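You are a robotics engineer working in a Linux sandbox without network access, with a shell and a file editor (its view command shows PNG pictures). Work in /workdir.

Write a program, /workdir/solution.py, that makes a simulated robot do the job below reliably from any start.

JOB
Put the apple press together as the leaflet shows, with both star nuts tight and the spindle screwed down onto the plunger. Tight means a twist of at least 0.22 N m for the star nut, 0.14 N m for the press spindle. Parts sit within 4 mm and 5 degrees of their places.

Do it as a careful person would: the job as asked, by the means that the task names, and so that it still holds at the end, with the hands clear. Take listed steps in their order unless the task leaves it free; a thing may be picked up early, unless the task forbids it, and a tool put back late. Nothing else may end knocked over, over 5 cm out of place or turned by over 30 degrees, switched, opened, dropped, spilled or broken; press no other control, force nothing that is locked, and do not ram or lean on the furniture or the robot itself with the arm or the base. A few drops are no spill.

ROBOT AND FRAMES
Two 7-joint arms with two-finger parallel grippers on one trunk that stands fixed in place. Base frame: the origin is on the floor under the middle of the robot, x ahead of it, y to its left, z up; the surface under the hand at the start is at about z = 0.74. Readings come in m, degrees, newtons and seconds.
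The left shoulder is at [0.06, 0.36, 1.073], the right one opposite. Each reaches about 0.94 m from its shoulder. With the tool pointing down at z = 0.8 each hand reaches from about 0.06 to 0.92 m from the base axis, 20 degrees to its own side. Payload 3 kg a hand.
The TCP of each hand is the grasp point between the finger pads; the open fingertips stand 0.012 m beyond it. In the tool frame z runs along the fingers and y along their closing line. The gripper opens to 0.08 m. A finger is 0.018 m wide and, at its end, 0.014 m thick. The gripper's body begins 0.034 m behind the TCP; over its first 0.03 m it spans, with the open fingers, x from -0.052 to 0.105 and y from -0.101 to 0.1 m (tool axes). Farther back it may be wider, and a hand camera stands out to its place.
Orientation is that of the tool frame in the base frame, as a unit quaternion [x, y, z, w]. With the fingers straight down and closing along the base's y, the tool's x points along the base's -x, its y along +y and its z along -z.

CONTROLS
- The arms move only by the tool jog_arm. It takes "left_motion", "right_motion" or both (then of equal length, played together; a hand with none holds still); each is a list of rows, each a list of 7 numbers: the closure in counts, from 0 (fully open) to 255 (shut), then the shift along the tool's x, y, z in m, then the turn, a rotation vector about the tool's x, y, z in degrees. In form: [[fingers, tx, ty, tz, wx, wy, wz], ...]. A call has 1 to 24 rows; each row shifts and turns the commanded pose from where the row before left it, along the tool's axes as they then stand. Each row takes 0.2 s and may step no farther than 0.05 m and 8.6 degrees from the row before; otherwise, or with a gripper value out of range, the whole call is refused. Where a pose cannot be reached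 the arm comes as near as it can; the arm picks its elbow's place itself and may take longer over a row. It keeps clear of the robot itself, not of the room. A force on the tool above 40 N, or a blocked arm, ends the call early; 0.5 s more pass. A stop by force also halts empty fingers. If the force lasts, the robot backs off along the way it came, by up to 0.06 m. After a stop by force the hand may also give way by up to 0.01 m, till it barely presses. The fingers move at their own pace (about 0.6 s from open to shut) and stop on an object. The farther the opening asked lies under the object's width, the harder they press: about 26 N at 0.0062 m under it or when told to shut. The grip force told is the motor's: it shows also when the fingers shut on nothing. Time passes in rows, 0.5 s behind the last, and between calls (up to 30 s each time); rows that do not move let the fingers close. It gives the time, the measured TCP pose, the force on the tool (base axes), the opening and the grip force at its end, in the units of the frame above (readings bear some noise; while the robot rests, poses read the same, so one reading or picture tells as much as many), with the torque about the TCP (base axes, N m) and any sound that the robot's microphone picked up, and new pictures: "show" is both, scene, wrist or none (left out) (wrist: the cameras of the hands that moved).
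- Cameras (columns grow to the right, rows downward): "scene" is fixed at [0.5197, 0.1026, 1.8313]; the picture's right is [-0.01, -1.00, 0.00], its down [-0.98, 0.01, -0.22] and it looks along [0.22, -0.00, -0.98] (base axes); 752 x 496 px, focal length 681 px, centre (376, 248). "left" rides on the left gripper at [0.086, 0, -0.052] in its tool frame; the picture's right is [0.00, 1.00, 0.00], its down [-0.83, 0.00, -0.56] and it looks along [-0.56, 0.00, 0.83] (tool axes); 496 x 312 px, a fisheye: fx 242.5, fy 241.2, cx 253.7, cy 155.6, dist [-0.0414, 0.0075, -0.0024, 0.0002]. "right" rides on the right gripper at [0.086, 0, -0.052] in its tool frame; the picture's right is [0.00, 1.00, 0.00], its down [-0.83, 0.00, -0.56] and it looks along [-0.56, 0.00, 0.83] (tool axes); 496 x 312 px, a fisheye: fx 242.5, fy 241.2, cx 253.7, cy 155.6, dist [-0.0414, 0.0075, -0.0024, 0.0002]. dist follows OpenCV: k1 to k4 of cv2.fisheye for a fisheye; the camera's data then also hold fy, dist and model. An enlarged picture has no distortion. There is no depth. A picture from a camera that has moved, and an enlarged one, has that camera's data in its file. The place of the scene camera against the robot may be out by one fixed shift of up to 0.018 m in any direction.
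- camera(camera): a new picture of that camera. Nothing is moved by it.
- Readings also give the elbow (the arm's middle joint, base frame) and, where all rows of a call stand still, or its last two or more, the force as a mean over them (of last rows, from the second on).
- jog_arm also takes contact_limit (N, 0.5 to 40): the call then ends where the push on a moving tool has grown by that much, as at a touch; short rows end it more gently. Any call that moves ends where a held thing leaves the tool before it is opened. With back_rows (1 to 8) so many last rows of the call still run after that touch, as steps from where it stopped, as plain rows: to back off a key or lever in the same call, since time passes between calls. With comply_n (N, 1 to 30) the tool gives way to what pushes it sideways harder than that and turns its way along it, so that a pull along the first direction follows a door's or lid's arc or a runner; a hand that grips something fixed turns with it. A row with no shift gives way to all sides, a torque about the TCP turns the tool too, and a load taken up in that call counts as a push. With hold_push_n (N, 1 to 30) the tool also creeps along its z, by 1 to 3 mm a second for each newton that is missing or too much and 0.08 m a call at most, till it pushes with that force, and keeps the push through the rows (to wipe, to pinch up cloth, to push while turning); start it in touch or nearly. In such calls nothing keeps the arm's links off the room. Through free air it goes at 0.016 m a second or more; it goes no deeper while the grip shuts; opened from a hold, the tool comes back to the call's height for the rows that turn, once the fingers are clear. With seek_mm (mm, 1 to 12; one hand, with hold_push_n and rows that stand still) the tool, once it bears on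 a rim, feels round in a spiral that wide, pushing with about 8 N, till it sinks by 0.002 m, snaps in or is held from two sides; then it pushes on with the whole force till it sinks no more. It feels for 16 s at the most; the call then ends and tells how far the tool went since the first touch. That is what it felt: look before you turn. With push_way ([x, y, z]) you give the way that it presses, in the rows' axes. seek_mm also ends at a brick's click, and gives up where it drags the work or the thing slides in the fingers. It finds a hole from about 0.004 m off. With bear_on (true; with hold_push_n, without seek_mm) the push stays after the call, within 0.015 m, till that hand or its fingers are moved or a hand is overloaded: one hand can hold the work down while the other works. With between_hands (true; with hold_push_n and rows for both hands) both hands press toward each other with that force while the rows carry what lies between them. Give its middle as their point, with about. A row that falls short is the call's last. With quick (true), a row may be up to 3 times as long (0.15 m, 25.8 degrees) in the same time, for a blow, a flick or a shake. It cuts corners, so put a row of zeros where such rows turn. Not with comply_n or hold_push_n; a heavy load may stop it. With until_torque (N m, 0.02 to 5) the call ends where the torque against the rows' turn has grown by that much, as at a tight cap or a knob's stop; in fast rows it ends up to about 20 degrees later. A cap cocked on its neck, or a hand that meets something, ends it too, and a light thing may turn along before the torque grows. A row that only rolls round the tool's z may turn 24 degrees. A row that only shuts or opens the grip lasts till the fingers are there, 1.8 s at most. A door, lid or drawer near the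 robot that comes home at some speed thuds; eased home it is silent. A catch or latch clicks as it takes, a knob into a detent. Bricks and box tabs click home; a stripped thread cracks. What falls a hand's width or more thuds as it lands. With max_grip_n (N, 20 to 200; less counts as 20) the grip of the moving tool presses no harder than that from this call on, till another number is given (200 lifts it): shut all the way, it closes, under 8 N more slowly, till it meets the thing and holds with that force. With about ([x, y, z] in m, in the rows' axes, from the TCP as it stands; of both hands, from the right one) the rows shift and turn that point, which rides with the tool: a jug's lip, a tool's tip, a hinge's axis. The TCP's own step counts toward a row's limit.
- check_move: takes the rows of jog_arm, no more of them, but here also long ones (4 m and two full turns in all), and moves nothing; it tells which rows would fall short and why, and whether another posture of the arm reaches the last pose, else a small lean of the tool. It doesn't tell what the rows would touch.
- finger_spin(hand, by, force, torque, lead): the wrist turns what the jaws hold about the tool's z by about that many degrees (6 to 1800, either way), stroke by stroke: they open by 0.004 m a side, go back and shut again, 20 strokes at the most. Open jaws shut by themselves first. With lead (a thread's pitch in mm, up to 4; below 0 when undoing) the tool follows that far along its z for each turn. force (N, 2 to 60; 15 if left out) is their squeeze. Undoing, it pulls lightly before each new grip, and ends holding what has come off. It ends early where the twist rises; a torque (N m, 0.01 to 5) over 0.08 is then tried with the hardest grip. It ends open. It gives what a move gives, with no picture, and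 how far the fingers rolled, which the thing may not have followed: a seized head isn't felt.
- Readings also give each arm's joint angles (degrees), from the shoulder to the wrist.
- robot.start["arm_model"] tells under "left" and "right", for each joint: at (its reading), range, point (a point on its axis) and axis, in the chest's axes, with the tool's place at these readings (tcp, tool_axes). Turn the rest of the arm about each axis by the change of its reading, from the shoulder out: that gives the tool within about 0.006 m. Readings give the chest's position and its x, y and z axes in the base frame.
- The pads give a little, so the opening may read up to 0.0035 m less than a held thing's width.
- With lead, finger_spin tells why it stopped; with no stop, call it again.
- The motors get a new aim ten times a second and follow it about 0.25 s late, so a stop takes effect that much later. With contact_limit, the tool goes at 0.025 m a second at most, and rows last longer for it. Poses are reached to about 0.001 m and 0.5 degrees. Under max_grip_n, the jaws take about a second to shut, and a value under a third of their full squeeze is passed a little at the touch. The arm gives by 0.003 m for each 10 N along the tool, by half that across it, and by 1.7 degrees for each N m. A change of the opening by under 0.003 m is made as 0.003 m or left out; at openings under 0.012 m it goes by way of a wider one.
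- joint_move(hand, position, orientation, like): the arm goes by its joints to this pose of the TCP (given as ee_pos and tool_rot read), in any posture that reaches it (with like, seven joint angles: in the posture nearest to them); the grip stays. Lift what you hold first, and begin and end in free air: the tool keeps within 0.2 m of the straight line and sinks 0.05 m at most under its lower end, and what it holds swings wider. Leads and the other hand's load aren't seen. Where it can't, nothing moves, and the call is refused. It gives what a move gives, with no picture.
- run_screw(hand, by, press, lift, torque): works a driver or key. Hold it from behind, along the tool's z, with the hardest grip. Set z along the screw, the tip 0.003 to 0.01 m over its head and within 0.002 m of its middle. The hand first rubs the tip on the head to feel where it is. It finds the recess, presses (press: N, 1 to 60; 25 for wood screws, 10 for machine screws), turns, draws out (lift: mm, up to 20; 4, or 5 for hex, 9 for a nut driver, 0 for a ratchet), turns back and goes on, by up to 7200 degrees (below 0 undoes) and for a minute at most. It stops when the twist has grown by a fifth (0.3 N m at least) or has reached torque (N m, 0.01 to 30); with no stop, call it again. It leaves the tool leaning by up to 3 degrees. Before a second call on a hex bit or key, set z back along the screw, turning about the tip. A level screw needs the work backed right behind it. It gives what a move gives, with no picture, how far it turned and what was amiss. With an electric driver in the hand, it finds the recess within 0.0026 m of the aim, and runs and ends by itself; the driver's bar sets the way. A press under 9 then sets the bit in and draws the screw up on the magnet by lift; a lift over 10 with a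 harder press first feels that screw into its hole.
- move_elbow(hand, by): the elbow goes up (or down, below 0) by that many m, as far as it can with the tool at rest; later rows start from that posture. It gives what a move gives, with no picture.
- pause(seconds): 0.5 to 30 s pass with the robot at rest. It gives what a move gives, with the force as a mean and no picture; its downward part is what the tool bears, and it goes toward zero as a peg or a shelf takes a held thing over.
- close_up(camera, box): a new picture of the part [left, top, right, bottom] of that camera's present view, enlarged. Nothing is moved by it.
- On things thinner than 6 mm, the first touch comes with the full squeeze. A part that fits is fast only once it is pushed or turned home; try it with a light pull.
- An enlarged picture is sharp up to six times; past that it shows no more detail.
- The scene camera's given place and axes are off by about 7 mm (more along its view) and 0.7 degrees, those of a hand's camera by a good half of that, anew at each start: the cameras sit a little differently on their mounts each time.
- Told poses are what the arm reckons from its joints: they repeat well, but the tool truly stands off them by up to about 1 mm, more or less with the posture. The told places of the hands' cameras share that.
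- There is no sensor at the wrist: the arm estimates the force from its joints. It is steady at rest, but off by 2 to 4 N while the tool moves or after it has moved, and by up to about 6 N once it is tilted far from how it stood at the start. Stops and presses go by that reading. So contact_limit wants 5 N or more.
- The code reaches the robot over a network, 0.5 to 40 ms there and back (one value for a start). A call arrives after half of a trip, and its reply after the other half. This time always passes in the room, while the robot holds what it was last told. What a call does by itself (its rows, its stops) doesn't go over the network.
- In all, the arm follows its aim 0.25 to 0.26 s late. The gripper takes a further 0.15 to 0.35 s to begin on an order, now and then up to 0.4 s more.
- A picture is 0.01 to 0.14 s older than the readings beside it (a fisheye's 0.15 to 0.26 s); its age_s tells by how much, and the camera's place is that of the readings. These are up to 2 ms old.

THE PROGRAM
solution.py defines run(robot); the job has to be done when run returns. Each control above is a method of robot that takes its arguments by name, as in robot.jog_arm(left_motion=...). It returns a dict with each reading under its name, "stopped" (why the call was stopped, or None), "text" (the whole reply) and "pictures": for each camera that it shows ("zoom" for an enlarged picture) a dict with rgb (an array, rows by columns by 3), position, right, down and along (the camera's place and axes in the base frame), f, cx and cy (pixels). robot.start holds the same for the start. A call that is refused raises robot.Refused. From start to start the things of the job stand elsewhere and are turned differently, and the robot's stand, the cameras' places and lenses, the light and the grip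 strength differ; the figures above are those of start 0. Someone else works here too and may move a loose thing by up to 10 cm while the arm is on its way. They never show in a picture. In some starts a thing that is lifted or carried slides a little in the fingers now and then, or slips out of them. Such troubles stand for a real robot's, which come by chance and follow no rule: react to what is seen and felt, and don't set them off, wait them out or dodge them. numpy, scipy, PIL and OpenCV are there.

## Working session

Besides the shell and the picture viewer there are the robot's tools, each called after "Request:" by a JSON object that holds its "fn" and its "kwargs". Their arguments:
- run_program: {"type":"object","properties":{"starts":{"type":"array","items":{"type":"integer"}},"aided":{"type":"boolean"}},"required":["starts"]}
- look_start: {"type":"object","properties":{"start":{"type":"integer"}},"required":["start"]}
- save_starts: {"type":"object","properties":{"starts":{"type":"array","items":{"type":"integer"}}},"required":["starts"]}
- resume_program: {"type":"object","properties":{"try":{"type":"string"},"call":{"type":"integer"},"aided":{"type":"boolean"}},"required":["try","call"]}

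Start 0 reads:
time: 0.0
left_ee_pos: [0.5038, 0.2765, 1.0493]
left_tool_rot: [0.0, 1.0, 0.0, 0.0]
left_ft_force: [0.0, 0.0, 0.0]
left_moment: [0.0, 0.0, 0.0]
left_width: 0.0799
left_finger_force: 0.1
left_joint angles: [4.8, -15.1, 5.7, 138.5, 1.7, 56.5, 9.3]
left_elbow: [0.057, 0.3519, 1.3988]
right_ee_pos: [0.6233, -0.2804, 1.1016]
right_tool_rot: [0.0, 1.0, 0.0, 0.0]
right_ft_force: [0.0, 0.0, 0.0]
right_moment: [0.0, 0.0, 0.0]
right_width: 0.0799
right_finger_force: 0.0
right_joint angles: [5.5, 2.4, 2.6, 111.0, -0.1, 66.6, 8.2]
right_elbow: [0.1549, -0.347, 1.385]
chest position: [-0.0, 0.0001, 1.0731]
chest axes: [[1.0, 0.0, 0.0], [0.0, 1.0, 0.0], [0.0, 0.0, 1.0]]
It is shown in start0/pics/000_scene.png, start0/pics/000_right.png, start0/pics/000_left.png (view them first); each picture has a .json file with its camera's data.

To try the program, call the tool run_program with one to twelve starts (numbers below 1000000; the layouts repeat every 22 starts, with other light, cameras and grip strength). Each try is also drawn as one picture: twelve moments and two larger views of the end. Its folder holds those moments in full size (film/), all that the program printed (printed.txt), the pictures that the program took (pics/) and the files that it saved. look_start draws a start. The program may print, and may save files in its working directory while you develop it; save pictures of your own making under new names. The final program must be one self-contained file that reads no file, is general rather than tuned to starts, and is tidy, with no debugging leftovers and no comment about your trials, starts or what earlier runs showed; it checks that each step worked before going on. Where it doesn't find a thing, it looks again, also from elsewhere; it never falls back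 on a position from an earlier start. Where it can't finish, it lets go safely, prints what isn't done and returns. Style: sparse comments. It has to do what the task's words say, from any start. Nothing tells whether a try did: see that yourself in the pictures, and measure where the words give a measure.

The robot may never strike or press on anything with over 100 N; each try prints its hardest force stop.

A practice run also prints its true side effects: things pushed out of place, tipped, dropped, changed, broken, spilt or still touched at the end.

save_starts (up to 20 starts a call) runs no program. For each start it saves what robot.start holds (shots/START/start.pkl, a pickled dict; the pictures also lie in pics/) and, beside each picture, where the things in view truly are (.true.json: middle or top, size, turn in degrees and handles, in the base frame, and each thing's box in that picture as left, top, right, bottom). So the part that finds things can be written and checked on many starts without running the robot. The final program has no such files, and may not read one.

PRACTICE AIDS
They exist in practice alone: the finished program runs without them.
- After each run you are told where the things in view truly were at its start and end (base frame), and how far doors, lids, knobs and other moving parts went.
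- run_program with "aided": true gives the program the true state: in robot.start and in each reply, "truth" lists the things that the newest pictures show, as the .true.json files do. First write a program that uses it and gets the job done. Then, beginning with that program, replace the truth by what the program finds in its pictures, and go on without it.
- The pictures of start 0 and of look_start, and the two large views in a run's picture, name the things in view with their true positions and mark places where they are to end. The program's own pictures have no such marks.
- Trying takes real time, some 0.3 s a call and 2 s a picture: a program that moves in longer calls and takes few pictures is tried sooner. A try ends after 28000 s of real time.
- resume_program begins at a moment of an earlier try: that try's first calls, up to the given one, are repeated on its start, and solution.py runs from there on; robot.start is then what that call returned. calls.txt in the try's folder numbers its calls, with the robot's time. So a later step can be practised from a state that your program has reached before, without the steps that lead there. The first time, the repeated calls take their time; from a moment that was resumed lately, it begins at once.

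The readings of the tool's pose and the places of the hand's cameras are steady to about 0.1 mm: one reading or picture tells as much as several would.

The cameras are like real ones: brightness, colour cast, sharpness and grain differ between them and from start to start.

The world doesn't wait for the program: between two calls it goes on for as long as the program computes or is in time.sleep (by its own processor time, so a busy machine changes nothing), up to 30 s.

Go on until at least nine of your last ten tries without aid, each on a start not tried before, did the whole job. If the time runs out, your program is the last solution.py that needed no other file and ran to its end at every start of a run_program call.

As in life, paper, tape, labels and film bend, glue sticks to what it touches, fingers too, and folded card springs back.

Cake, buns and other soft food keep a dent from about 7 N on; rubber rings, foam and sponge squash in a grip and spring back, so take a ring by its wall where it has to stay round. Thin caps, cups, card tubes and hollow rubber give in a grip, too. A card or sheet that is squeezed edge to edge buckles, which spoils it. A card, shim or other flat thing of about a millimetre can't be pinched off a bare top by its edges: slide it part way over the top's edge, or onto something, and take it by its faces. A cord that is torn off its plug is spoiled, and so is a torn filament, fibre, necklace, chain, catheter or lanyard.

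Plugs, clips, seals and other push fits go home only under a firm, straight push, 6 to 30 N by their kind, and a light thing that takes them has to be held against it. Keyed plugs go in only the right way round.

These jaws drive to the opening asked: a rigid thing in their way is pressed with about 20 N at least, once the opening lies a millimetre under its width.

```bash
cd /workdir; ls -laR . | head -50; cat start0/pics/*.json; nproc; free -g; python3 -V
```

```text
.:
total 16
drwxr-xr-x  4 agent agent 4096 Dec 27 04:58 .
drwxr-xr-x 22 root  root  4096 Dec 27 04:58 ..
drwxr-xr-x  2 agent agent 4096 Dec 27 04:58 pics
drwxr-xr-x  3 agent agent 4096 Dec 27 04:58 start0

./pics:
total 8
drwxr-xr-x 2 agent agent 4096 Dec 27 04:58 .
drwxr-xr-x 4 agent agent 4096 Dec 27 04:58 ..

./start0:
total 12
drwxr-xr-x 3 agent agent 4096 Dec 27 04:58 .
drwxr-xr-x 4 agent agent 4096 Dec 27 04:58 ..
drwxr-xr-x 2 agent agent 4096 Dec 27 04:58 pics

./start0/pics:
total 996
drwxr-xr-x 2 agent agent   4096 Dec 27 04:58 .
drwxr-xr-x 3 agent agent   4096 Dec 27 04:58 ..
-rw-r--r-- 1 agent agent    272 Jan  1  1970 000_left.json
-rw-r--r-- 1 agent agent 261340 Jan  1  1970 000_left.png
-rw-r--r-- 1 agent agent    275 Jan  1  1970 000_right.json
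-rw-r--r-- 1 agent agent 256035 Jan  1  1970 000_right.png
-rw-r--r-- 1 agent agent    199 Jan  1  1970 000_scene.json
-rw-r--r-- 1 agent agent 475350 Jan  1  1970 000_scene.png
{"position": [0.418, 0.276, 1.1019], "right": [0.0014, 1.0, -0.0005], "down": [0.8274, -0.0009, 0.5615], "along": [0.5615, -0.0012, -0.8274], "f": 242.5, "cx": 253.7, "cy": 155.6, "fy": 241.2, "dist": [-0.0414, 0.0075, -0.0024, 0.0002], "model": "fisheye", "age_s": 0.169}{"position": [0.5368, -0.2805, 1.1534], "right": [0.0022, 1.0, -0.0015], "down": [0.8275, -0.0009, 0.5614], "along": [0.5614, -0.0026, -0.8275], "f": 242.5, "cx": 253.7, "cy": 155.6, "fy": 241.2, "dist": [-0.0414, 0.0075, -0.0024, 0.0002], "model": "fisheye", "age_s": 0.184}{"position": [0.5197, 0.1026, 1.8313], "right": [-0.0129, -0.9999, 0.0], "down": [-0.9763, 0.0126, -0.2158], "along": [0.2158, -0.0028, -0.9764], "f": 681.4, "cx": 376.0, "cy": 248.0, "age_s": 0.024}2
               total        used        free      shared  buff/cache   available
Mem:               3           0           3           0           0           3
Swap:              0           0           0
Python 3.13.15
```

View /workdir/start0/pics/000_scene.png

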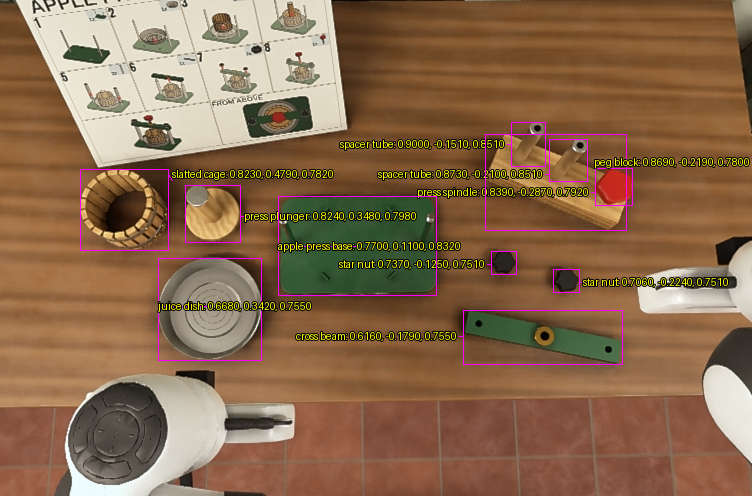

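View /workdir/start0/pics/000_right.png

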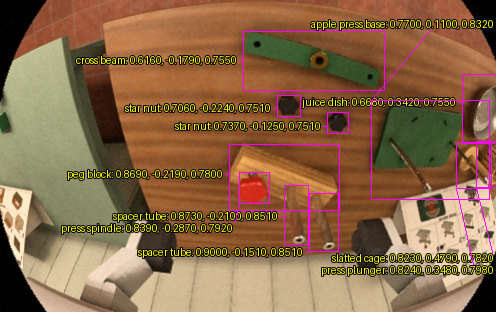

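View /workdir/start0/pics/000_left.png

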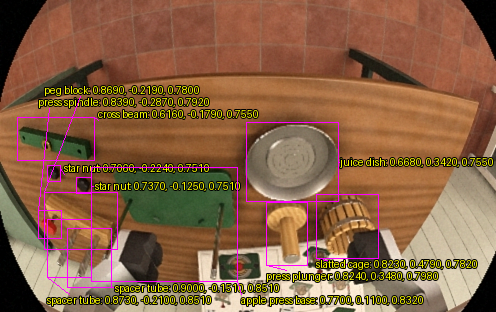

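Request:
{"fn": "save_starts", "kwargs": {"starts": [0,1,2,3,4,5,6,7,8,9,10,11,12,13,14,15,16,17,18,19]}}

```text
shots/0: start.pkl, pics/000_scene.true.json, pics/000_right.true.json, pics/000_left.true.json
shots/1: start.pkl, pics/000_scene.true.json, pics/000_right.true.json, pics/000_left.true.json
shots/2: start.pkl, pics/000_scene.true.json, pics/000_right.true.json, pics/000_left.true.json
shots/3: start.pkl, pics/000_scene.true.json, pics/000_right.true.json, pics/000_left.true.json
shots/4: start.pkl, pics/000_scene.true.json, pics/000_right.true.json, pics/000_left.true.json
shots/5: start.pkl, pics/000_scene.true.json, pics/000_right.true.json, pics/000_left.true.json
shots/6: start.pkl, pics/000_scene.true.json, pics/000_right.true.json, pics/000_left.true.json
shots/7: start.pkl, pics/000_scene.true.json, pics/000_right.true.json, pics/000_left.true.json
shots/8: start.pkl, pics/000_scene.true.json, pics/000_right.true.json, pics/000_left.true.json
shots/9: start.pkl, pics/000_scene.true.json, pics/000_right.true.json, pics/000_left.true.json
shots/10: start.pkl, pics/000_scene.true.json, pics/000_right.true.json, pics/000_left.true.json
shots/11: start.pkl, pics/000_scene.true.json, pics/000_right.true.json, pics/000_left.true.json
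shots/12: start.pkl, pics/000_scene.true.json, pics/000_right.true.json, pics/000_left.true.json
shots/13: start.pkl, pics/000_scene.true.json, pics/000_right.true.json, pics/000_left.true.json
shots/14: start.pkl, pics/000_scene.true.json, pics/000_right.true.json, pics/000_left.true.json
shots/15: start.pkl, pics/000_scene.true.json, pics/000_right.true.json, pics/000_left.true.json
shots/16: start.pkl, pics/000_scene.true.json, pics/000_right.true.json, pics/000_left.true.json
shots/17: start.pkl, pics/000_scene.true.json, pics/000_right.true.json, pics/000_left.true.json
shots/18: start.pkl, pics/000_scene.true.json, pics/000_right.true.json, pics/000_left.true.json
shots/19: start.pkl, pics/000_scene.true.json, pics/000_right.true.json, pics/000_left.true.json
```

Request:
{"fn": "save_starts", "kwargs": {"starts": [20,21,22,23,24,25,26,27,28,29,30,31,32,33,34,35,36,37,38,39]}}

```text
shots/20: start.pkl, pics/000_scene.true.json, pics/000_right.true.json, pics/000_left.true.json
shots/21: start.pkl, pics/000_scene.true.json, pics/000_right.true.json, pics/000_left.true.json
shots/22: start.pkl, pics/000_scene.true.json, pics/000_right.true.json, pics/000_left.true.json
shots/23: start.pkl, pics/000_scene.true.json, pics/000_right.true.json, pics/000_left.true.json
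shots/24: start.pkl, pics/000_scene.true.json, pics/000_right.true.json, pics/000_left.true.json
shots/25: start.pkl, pics/000_scene.true.json, pics/000_right.true.json, pics/000_left.true.json
shots/26: start.pkl, pics/000_scene.true.json, pics/000_right.true.json, pics/000_left.true.json
shots/27: start.pkl, pics/000_scene.true.json, pics/000_right.true.json, pics/000_left.true.json
shots/28: start.pkl, pics/000_scene.true.json, pics/000_right.true.json, pics/000_left.true.json
shots/29: start.pkl, pics/000_scene.true.json, pics/000_right.true.json, pics/000_left.true.json
shots/30: start.pkl, pics/000_scene.true.json, pics/000_right.true.json, pics/000_left.true.json
shots/31: start.pkl, pics/000_scene.true.json, pics/000_right.true.json, pics/000_left.true.json
shots/32: start.pkl, pics/000_scene.true.json, pics/000_right.true.json, pics/000_left.true.json
shots/33: start.pkl, pics/000_scene.true.json, pics/000_right.true.json, pics/000_left.true.json
shots/34: start.pkl, pics/000_scene.true.json, pics/000_right.true.json, pics/000_left.true.json
shots/35: start.pkl, pics/000_scene.true.json, pics/000_right.true.json, pics/000_left.true.json
shots/36: start.pkl, pics/000_scene.true.json, pics/000_right.true.json, pics/000_left.true.json
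shots/37: start.pkl, pics/000_scene.true.json, pics/000_right.true.json, pics/000_left.true.json
shots/38: start.pkl, pics/000_scene.true.json, pics/000_right.true.json, pics/000_left.true.json
shots/39: start.pkl, pics/000_scene.true.json, pics/000_right.true.json, pics/000_left.true.json
```

```bash
cd /workdir; ls -R shots/0; cat shots/0/pics/000_scene.true.json; python3 -c "
import pickle
d=pickle.load(open('shots/0/start.pkl','rb'))
for k,v in d.items():
    if k=='pictures':
        for c,p in v.items(): print(c,{a:(b.shape if a=='rgb' else b) for a,b in p.items()})
    else: print(k,v)
"; pip list 2>/dev/null
```

```text
shots/0:
pics
start.pkl

shots/0/pics:
000_left.json
000_left.png
000_left.true.json
000_right.json
000_right.png
000_right.true.json
000_scene.json
000_scene.png
000_scene.true.json
{"time_s": 0.0, "things": [{"name": "juice dish", "centre": [0.668, 0.342, 0.755], "size": [0.16, 0.16, 0.031], "yaw": -94.0, "tilt": 0, "foot_top_z": [0.74, 0.771], "box": [158, 258, 261, 360]}, {"name": "slatted cage", "centre": [0.823, 0.479, 0.782], "size": [0.111, 0.111, 0.085], "yaw": -90.0, "tilt": 0, "foot_top_z": [0.74, 0.825], "box": [80, 169, 168, 250]}, {"name": "press plunger", "centre": [0.824, 0.348, 0.798], "size": [0.088, 0.088, 0.116], "yaw": -106.0, "tilt": 0, "foot_top_z": [0.74, 0.856], "handles": [[0.824, 0.348, 0.84]], "box": [185, 185, 240, 242]}, {"name": "spacer tube", "centre": [0.9, -0.151, 0.851], "size": [0.021, 0.021, 0.133], "yaw": -114.0, "tilt": 0, "foot_top_z": [0.785, 0.918], "box": [511, 122, 545, 166]}, {"name": "spacer tube", "centre": [0.873, -0.21, 0.851], "size": [0.021, 0.021, 0.133], "yaw": -114.0, "tilt": 0, "foot_top_z": [0.785, 0.918], "box": [549, 139, 587, 181]}, {"name": "cross beam", "centre": [0.616, -0.179, 0.755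], "size": [0.244, 0.036, 0.03], "yaw": -102.0, "tilt": 0, "foot_top_z": [0.74, 0.77], "box": [463, 310, 622, 364]}, {"name": "star nut", "centre": [0.737, -0.125, 0.751], "size": [0.036, 0.036, 0.022], "yaw": -65.0, "tilt": 0, "foot_top_z": [0.74, 0.762], "box": [491, 251, 516, 274]}, {"name": "star nut", "centre": [0.706, -0.224, 0.751], "size": [0.036, 0.036, 0.022], "yaw": -56.0, "tilt": 0, "foot_top_z": [0.74, 0.762], "box": [553, 269, 579, 292]}, {"name": "press spindle", "centre": [0.839, -0.287, 0.792], "size": [0.053, 0.053, 0.096], "yaw": -114.0, "tilt": 0, "foot_top_z": [0.744, 0.84], "box": [595, 168, 632, 205]}, {"name": "peg block", "centre": [0.869, -0.219, 0.78], "size": [0.22, 0.07, 0.08], "yaw": -114.0, "tilt": 0, "foot_top_z": [0.74, 0.82], "box": [485, 134, 626, 230]}, {"name": "apple press base", "centre": [0.77, 0.11, 0.832], "size": [0.25, 0.16, 0.184], "yaw": -90.0, "tilt": 0, "foot_top_z": [0.74, 0.924], "box": [278, 196, 436, 295]}]}stopped None
text time: 0.0
left_ee_pos: [0.5038, 0.2765, 1.0493]
left_tool_rot: [0.0, 1.0, 0.0, 0.0]
left_ft_force: [0.0, 0.0, 0.0]
left_moment: [0.0, 0.0, 0.0]
left_width: 0.0799
left_finger_force: 0.1
left_joint angles: [4.8, -15.1, 5.7, 138.5, 1.7, 56.5, 9.3]
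left_elbow: [0.057, 0.3519, 1.3988]
right_ee_pos: [0.6233, -0.2804, 1.1016]
right_tool_rot: [0.0, 1.0, 0.0, 0.0]
right_ft_force: [0.0, 0.0, 0.0]
right_moment: [0.0, 0.0, 0.0]
right_width: 0.0799
right_finger_force: 0.0
right_joint angles: [5.5, 2.4, 2.6, 111.0, -0.1, 66.6, 8.2]
right_elbow: [0.1549, -0.347, 1.385]
chest position: [-0.0, 0.0001, 1.0731]
chest axes: [[1.0, 0.0, 0.0], [0.0, 1.0, 0.0], [0.0, 0.0, 1.0]]
time 0.0
left_ee_pos [0.5038, 0.2765, 1.0493]
left_tool_rot [0.0, 1.0, 0.0, 0.0]
left_ft_force [0.0, 0.0, 0.0]
left_moment [0.0, 0.0, 0.0]
left_width 0.0799
left_finger_force 0.1
left_joint angles [4.8, -15.1, 5.7, 138.5, 1.7, 56.5, 9.3]
left_elbow [0.057, 0.3519, 1.3988]
right_ee_pos [0.6233, -0.2804, 1.1016]
right_tool_rot [0.0, 1.0, 0.0, 0.0]
right_ft_force [0.0, 0.0, 0.0]
right_moment [0.0, 0.0, 0.0]
right_width 0.0799
right_finger_force 0.0
right_joint angles [5.5, 2.4, 2.6, 111.0, -0.1, 66.6, 8.2]
right_elbow [0.1549, -0.347, 1.385]
chest position [-0.0, 0.0001, 1.0731]
chest axes [[1.0, 0.0, 0.0], [0.0, 1.0, 0.0], [0.0, 0.0, 1.0]]
scene {'position': array([0.5197, 0.1026, 1.8313]), 'right': array([-0.0129, -0.9999,  0.    ]), 'down': array([-0.9763,  0.0126, -0.2158]), 'along': array([ 0.2158, -0.0028, -0.9764]), 'f': 681.4, 'cx': 376.0, 'cy': 248.0, 'age_s': 0.024, 'rgb': (496, 752, 3)}
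right {'position': array([ 0.5368, -0.2805,  1.1534]), 'right': array([ 0.0022,  1.    , -0.0015]), 'down': array([ 0.8275, -0.0009,  0.5614]), 'along': array([ 0.5614, -0.0026, -0.8275]), 'f': 242.5, 'cx': 253.7, 'cy': 155.6, 'fy': 241.2, 'dist': array([-0.0414,  0.0075, -0.0024,  0.0002]), 'model': 'fisheye', 'age_s': 0.184, 'rgb': (312, 496, 3)}
left {'position': array([0.418 , 0.276 , 1.1019]), 'right': array([ 1.4e-03,  1.0e+00, -5.0e-04]), 'down': array([ 0.8274, -0.0009,  0.5615]), 'along': array([ 0.5615, -0.0012, -0.8274]), 'f': 242.5, 'cx': 253.7, 'cy': 155.6, 'fy': 241.2, 'dist': array([-0.0414,  0.0075, -0.0024,  0.0002]), 'model': 'fisheye', 'age_s': 0.169, 'rgb': (312, 496, 3)}
arm_model {'left': {'at': [4.76, -15.05, 5.69, 138.49, 1.74, 56.53, 9.28], 'range': [[-164.0, 164.0], [-99.0, 99.0], [-164.0, 164.0], [6.0, 174.0], [-164.0, 164.0], [-33.0, 179.0], [-209.0, 119.0]], 'point': [[0.06, 0.36, 0.0], [0.06, 0.36, 0.0], [-0.0218, 0.3668, 0.3052], [0.0565, 0.3521, 0.3265], [0.4171, 0.2906, 0.1833], [0.4171, 0.2906, 0.1833], [0.5039, 0.2765, 0.0763]], 'axis': [[0.0, 0.0, -1.0], [0.0829, 0.9966, 0.0], [0.2588, -0.0215, -0.9657], [0.1779, 0.9837, 0.0257], [-0.823, 0.1344, 0.5518], [0.1615, 0.9869, 0.0004], [0.0003, -0.0005, 1.0]], 'slides': [False, False, False, False, False, False, False], 'tcp': [0.5039, 0.2765, -0.0237], 'tool_axes': [[-1.0, 0.0002, 0.0004], [0.0002, 1.0, 0.0005], [-0.0003, 0.0005, -1.0]]}, 'right': {'at': [5.51, 2.44, 2.57, 110.96, -0.14, 66.62, 8.18], 'range': [[-164.0, 164.0], [-99.0, 99.0], [-164.0, 164.0], [6.0, 174.0], [-164.0, 164.0], [-33.0, 179.0], [-209.0, 119.0]], 'point': [[0.06, -0.36, 0.0], [0.06, -0.36, 0.0], [0.0734, -0.3587, 0.3157], [0.155, -0.3471, 0.3122], [0.5363, -0.2928, 0.2354], [0.5363, -0.2928, 0.2354], [0.6234, -0.2804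, 0.1284]], 'axis': [[0.0, 0.0, 1.0], [-0.096, 0.9954, 0.0], [0.0424, 0.0041, 0.9991], [-0.1405, 0.9901, 0.0019], [0.9086, 0.1297, -0.3971], [-0.1415, 0.9899, -0.0003], [-0.0003, -0.0003, -1.0]], 'slides': [False, False, False, False, False, False, False], 'tcp': [0.6234, -0.2805, 0.0284], 'tool_axes': [[-1.0, 0.0008, 0.0003], [0.0008, 1.0, -0.0003], [-0.0003, -0.0003, -1.0]]}}
```

```bash
cd /workdir; mkdir -p v; python3 -c "
import pickle,numpy as np,cv2
ims=[pickle.load(open(f'shots/{i}/start.pkl','rb'))['pictures']['scene']['rgb'] for i in range(24)]
for k in range(4):
    s=ims[k*6:k*6+6]
    m=np.vstack([np.hstack(s[j*2:j*2+2]) for j in range(3)])
    cv2.imwrite(f'v/m{k}.png',m[...,::-1])
"
```

```text
(no output)
```

View /workdir/v/m0.png

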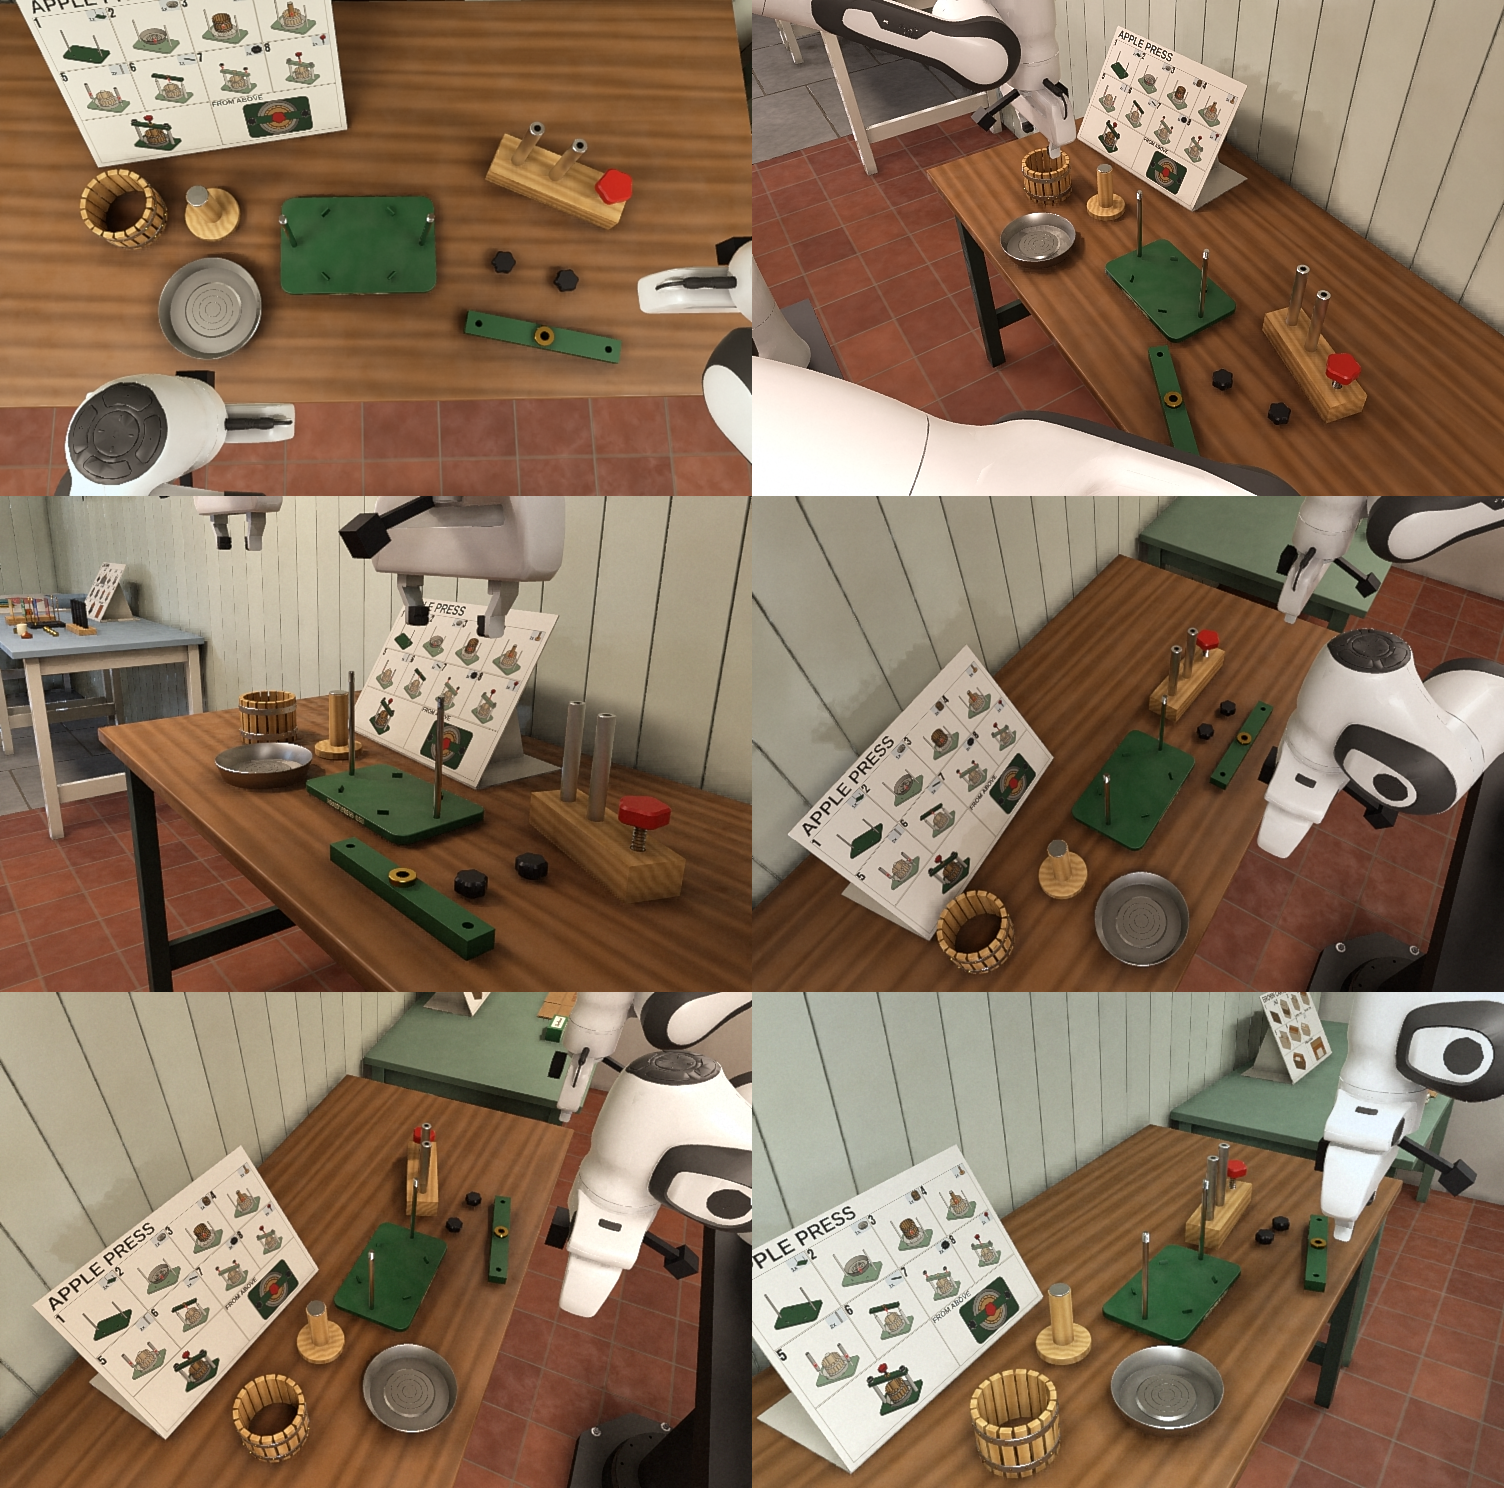

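View /workdir/v/m1.png

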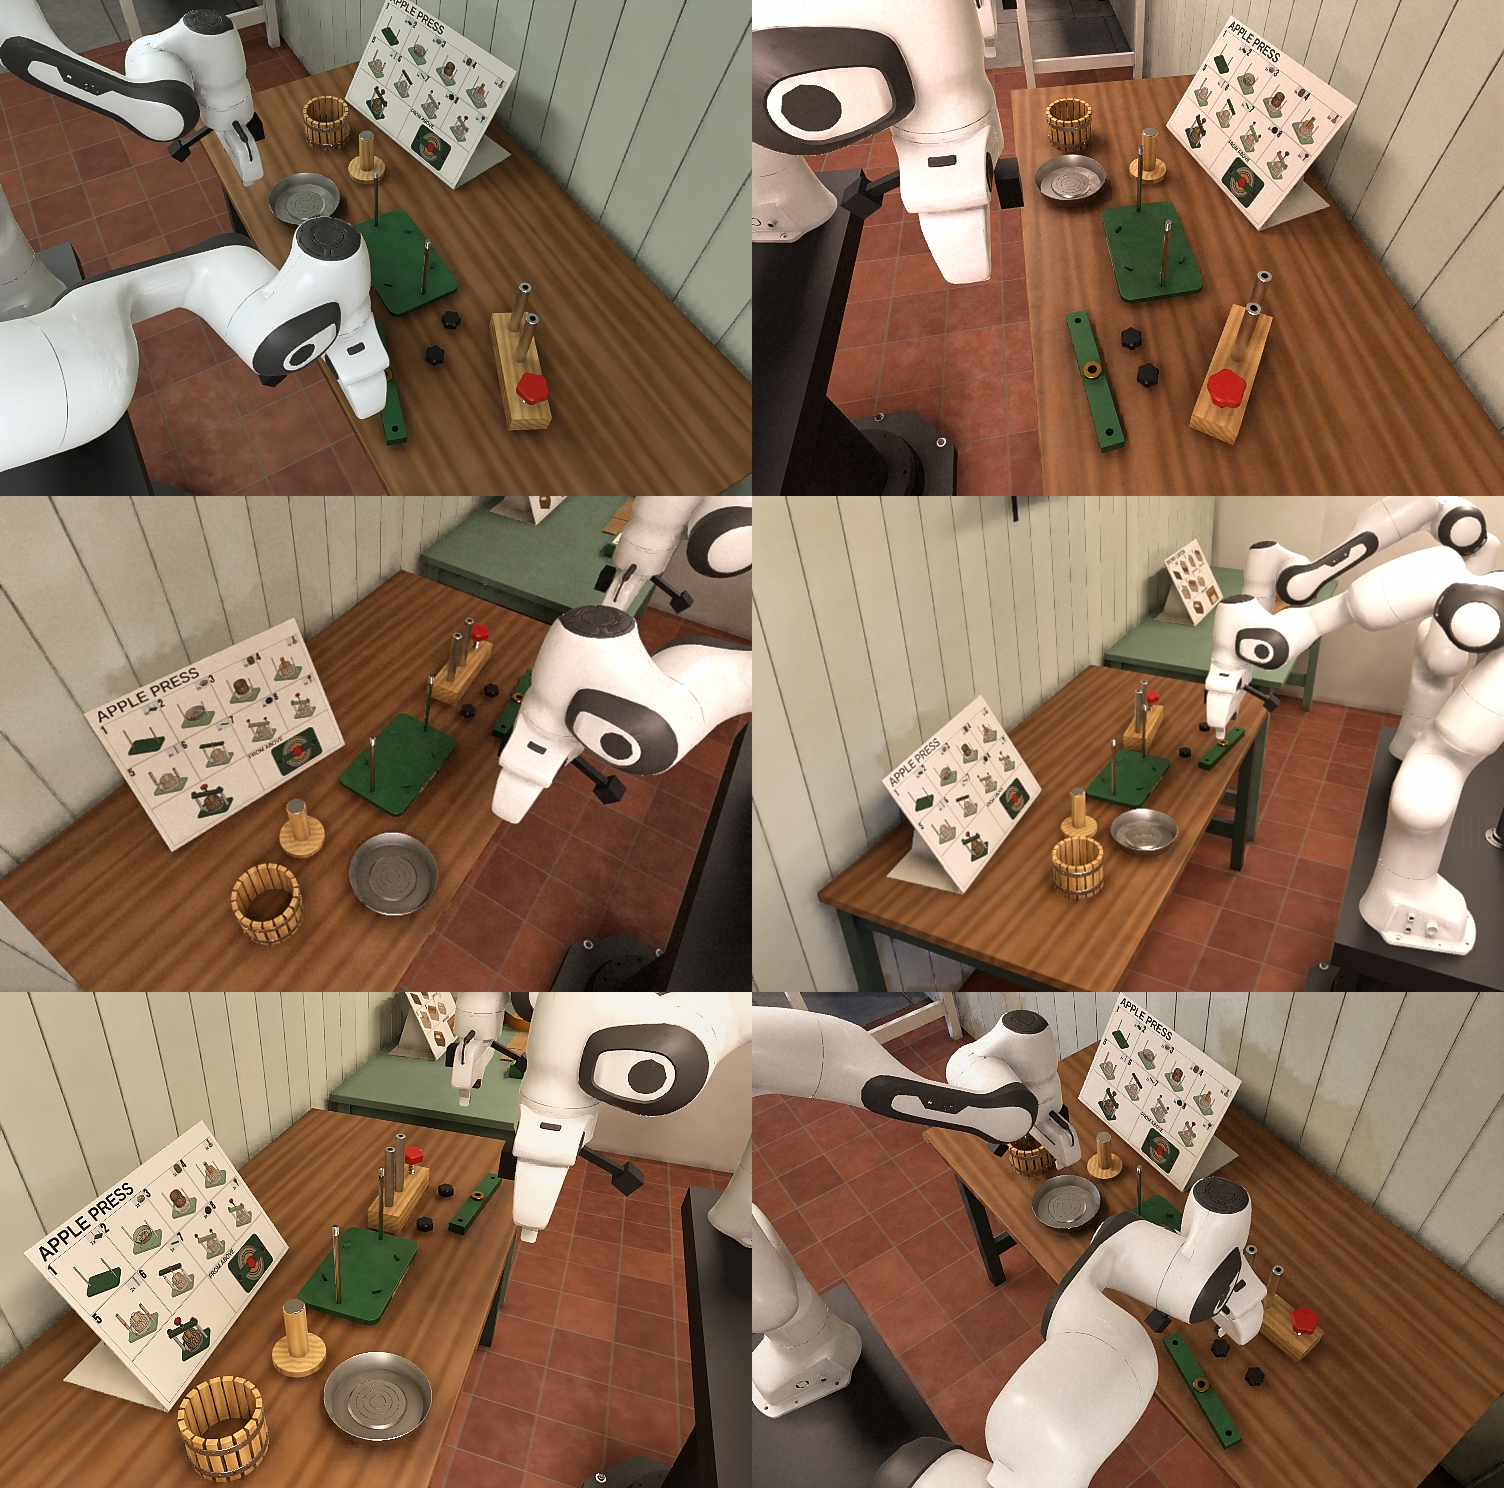

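```bash
cd /workdir; python3 -c "
import json,pickle
for i in range(24):
    t=json.load(open(f'shots/{i}/pics/000_scene.true.json'))['things']
    d=pickle.load(open(f'shots/{i}/start.pkl','rb'))
    print(i, d['pictures']['scene']['position'], d['pictures']['scene']['f'], d['chest position'], d['left_ee_pos'],d['right_ee_pos'])
    if i<4:
      for x in t: print('   ',x['name'],x['centre'],x['size'],x['yaw'],x['foot_top_z'])
"
```

```text
0 [0.5197 0.1026 1.8313] 681.4 [-0.0, 0.0001, 1.0731] [0.5038, 0.2765, 1.0493] [0.6233, -0.2804, 1.1016]
    juice dish [0.668, 0.342, 0.755] [0.16, 0.16, 0.031] -94.0 [0.74, 0.771]
    slatted cage [0.823, 0.479, 0.782] [0.111, 0.111, 0.085] -90.0 [0.74, 0.825]
    press plunger [0.824, 0.348, 0.798] [0.088, 0.088, 0.116] -106.0 [0.74, 0.856]
    spacer tube [0.9, -0.151, 0.851] [0.021, 0.021, 0.133] -114.0 [0.785, 0.918]
    spacer tube [0.873, -0.21, 0.851] [0.021, 0.021, 0.133] -114.0 [0.785, 0.918]
    cross beam [0.616, -0.179, 0.755] [0.244, 0.036, 0.03] -102.0 [0.74, 0.77]
    star nut [0.737, -0.125, 0.751] [0.036, 0.036, 0.022] -65.0 [0.74, 0.762]
    star nut [0.706, -0.224, 0.751] [0.036, 0.036, 0.022] -56.0 [0.74, 0.762]
    press spindle [0.839, -0.287, 0.792] [0.053, 0.053, 0.096] -114.0 [0.744, 0.84]
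    peg block [0.869, -0.219, 0.78] [0.22, 0.07, 0.08] -114.0 [0.74, 0.82]
    apple press base [0.77, 0.11, 0.832] [0.25, 0.16, 0.184] -90.0 [0.74, 0.924]
1 [ 0.179  -0.645   1.7152] 681.4 [0.0, 0.0001, 1.0731] [0.5916, 0.2512, 1.0904] [0.3856, -0.625, 1.0157]
    juice dish [0.618, 0.375, 0.755] [0.16, 0.16, 0.031] -88.0 [0.74, 0.771]
    slatted cage [0.732, 0.541, 0.782] [0.111, 0.111, 0.085] -98.0 [0.74, 0.825]
    press plunger [0.806, 0.402, 0.798] [0.088, 0.088, 0.116] -84.0 [0.74, 0.856]
    spacer tube [0.881, -0.116, 0.851] [0.021, 0.021, 0.133] -104.0 [0.785, 0.918]
    spacer tube [0.865, -0.179, 0.851] [0.021, 0.021, 0.133] -104.0 [0.785, 0.918]
    cross beam [0.609, -0.123, 0.755] [0.244, 0.036, 0.03] -113.0 [0.74, 0.77]
    star nut [0.712, -0.129, 0.751] [0.036, 0.036, 0.022] -100.0 [0.74, 0.762]
    star nut [0.745, -0.236, 0.751] [0.036, 0.036, 0.022] -57.0 [0.74, 0.762]
    press spindle [0.844, -0.262, 0.792] [0.053, 0.053, 0.096] -104.0 [0.744, 0.84]
    apple press base [0.77, 0.11, 0.832] [0.25, 0.16, 0.184] -90.0 [0.74, 0.924]
2 [ 0.231  -0.5981  1.1175] 649.0 [0.0001, 0.0001, 1.073] [0.611, 0.2483, 1.1107] [0.6167, -0.1736, 1.049]
    juice dish [0.678, 0.337, 0.755] [0.16, 0.16, 0.031] -89.0 [0.74, 0.771]
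    slatted cage [0.779, 0.521, 0.782] [0.111, 0.111, 0.085] -69.0 [0.74, 0.825]
    press plunger [0.841, 0.362, 0.798] [0.088, 0.088, 0.116] -70.0 [0.74, 0.856]
    spacer tube [0.91, -0.096, 0.851] [0.021, 0.021, 0.133] -111.0 [0.785, 0.918]
    spacer tube [0.887, -0.156, 0.851] [0.021, 0.021, 0.133] -111.0 [0.785, 0.918]
    cross beam [0.62, -0.11, 0.755] [0.244, 0.036, 0.03] -91.0 [0.74, 0.77]
    star nut [0.775, -0.155, 0.751] [0.036, 0.036, 0.022] -91.0 [0.74, 0.762]
    star nut [0.689, -0.144, 0.751] [0.036, 0.036, 0.022] -56.0 [0.74, 0.762]
    press spindle [0.856, -0.236, 0.792] [0.053, 0.053, 0.096] -111.0 [0.744, 0.84]
    peg block [0.883, -0.166, 0.78] [0.22, 0.07, 0.08] -111.0 [0.74, 0.82]
    apple press base [0.77, 0.11, 0.832] [0.25, 0.16, 0.184] -90.0 [0.74, 0.924]
3 [0.4776 0.6374 1.7002] 548.2 [0.0001, -0.0, 1.0728] [0.482, 0.2078, 1.0641] [0.6149, -0.1823, 1.0827]
    juice dish [0.623, 0.341, 0.755] [0.16, 0.16, 0.031] -94.0 [0.74, 0.771]
    slatted cage [0.839, 0.506, 0.782] [0.111, 0.111, 0.085] -88.0 [0.74, 0.825]
    press plunger [0.787, 0.341, 0.798] [0.088, 0.088, 0.116] -105.0 [0.74, 0.856]
    spacer tube [0.813, -0.123, 0.851] [0.021, 0.021, 0.133] -94.0 [0.785, 0.918]
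    spacer tube [0.809, -0.188, 0.851] [0.021, 0.021, 0.133] -94.0 [0.785, 0.918]
    cross beam [0.627, -0.103, 0.755] [0.244, 0.036, 0.03] -91.0 [0.74, 0.77]
    star nut [0.709, -0.089, 0.751] [0.036, 0.036, 0.022] -75.0 [0.74, 0.762]
    star nut [0.695, -0.175, 0.751] [0.036, 0.036, 0.022] -93.0 [0.74, 0.762]
    press spindle [0.804, -0.273, 0.792] [0.053, 0.053, 0.096] -94.0 [0.744, 0.84]
    peg block [0.808, -0.198, 0.78] [0.22, 0.07, 0.08] -94.0 [0.74, 0.82]
    apple press base [0.77, 0.11, 0.832] [0.25, 0.16, 0.184] -90.0 [0.74, 0.924]
4 [0.5082 0.7553 1.6086] 524.3 [0.0002, 0.0001, 1.0731] [0.4583, 0.2617, 1.0813] [0.543, -0.1885, 1.0452]
5 [0.3466 0.9098 1.4339] 630.4 [-0.0, 0.0001, 1.073] [0.474, 0.2337, 1.0598] [0.4892, -0.1707, 1.0789]
6 [ 0.2995 -0.6501  1.8885] 678.6 [-0.0001, 0.0001, 1.0729] [0.5058, 0.2429, 1.04] [0.4838, -0.2213, 1.0524]
7 [ 0.5823 -0.5398  1.496 ] 498.8 [-0.0001, 0.0002, 1.0729] [0.5244, 0.2994, 1.1175] [0.5064, -0.1571, 1.1102]
8 [0.4207 0.6991 1.6109] 493.5 [-0.0002, -0.0001, 1.0728] [0.4842, 0.2297, 1.0274] [0.5152, -0.2269, 1.0426]
9 [0.1559 1.5655 1.7714] 681.4 [0.0, 0.0002, 1.0731] [0.4777, 0.2461, 1.0478] [0.536, -0.2217, 1.0455]
10 [0.4388 0.8925 1.4583] 567.8 [0.0001, 0.0001, 1.073] [0.4661, 0.2546, 1.0553] [0.6543, -0.1807, 1.0242]
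11 [ 0.1671 -0.4848  1.9486] 646.7 [-0.0001, -0.0, 1.0729] [0.5899, 0.2824, 1.0477] [0.575, -0.1623, 1.0563]
12 [0.2123 0.8326 1.5146] 681.4 [0.0001, 0.0001, 1.073] [0.6175, 0.2945, 1.0875] [0.63, -0.2536, 1.0625]
13 [0.2848 0.9117 1.4252] 626.6 [-0.0001, 0.0001, 1.0729] [0.4829, 0.2152, 1.0334] [0.6182, -0.1712, 1.0924]
14 [ 0.4559 -0.8002  1.6928] 681.4 [0.0, 0.0, 1.0729] [0.5064, 0.2388, 1.0396] [0.3845, -0.6265, 1.0393]
15 [0.5932 0.8769 1.6332] 507.9 [0.0, 0.0001, 1.0728] [0.5464, 0.2481, 1.0523] [0.5882, -0.2769, 1.0412]
16 [0.5046 0.8595 1.5024] 481.7 [-0.0, 0.0001, 1.0731] [0.4746, 0.2567, 1.0604] [0.6187, -0.2557, 1.0321]
17 [0.2858 0.8097 1.4118] 595.0 [-0.0, -0.0002, 1.073] [0.4999, 0.2112, 1.1027] [0.5844, -0.1571, 1.0929]
18 [-0.2718  1.2502  1.7642] 681.4 [0.0, 0.0, 1.0728] [0.5818, 0.2883, 1.0689] [0.5818, -0.2528, 1.0347]
19 [0.3279 0.8376 1.4397] 586.5 [0.0001, -0.0, 1.0728] [0.4911, 0.2319, 1.0889] [0.6461, -0.1744, 1.024]
20 [-0.087   0.9883  1.6225] 681.4 [0.0002, -0.0, 1.073] [0.6055, 0.2977, 1.1082] [0.3816, -0.6305, 1.0158]
21 [0.3831 0.8029 1.5744] 514.4 [0.0, -0.0, 1.073] [0.5055, 0.2639, 1.0301] [0.5176, -0.1811, 1.0993]
22 [ 0.4311 -0.6055  1.9438] 649.6 [-0.0001, -0.0002, 1.073] [0.5704, 0.2622, 1.1217] [0.5334, -0.2359, 1.1034]
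23 [0.0932 0.8157 1.4031] 641.2 [0.0001, 0.0001, 1.073] [0.575, 0.2726, 1.09] [0.6584, -0.2107, 1.0479]
```

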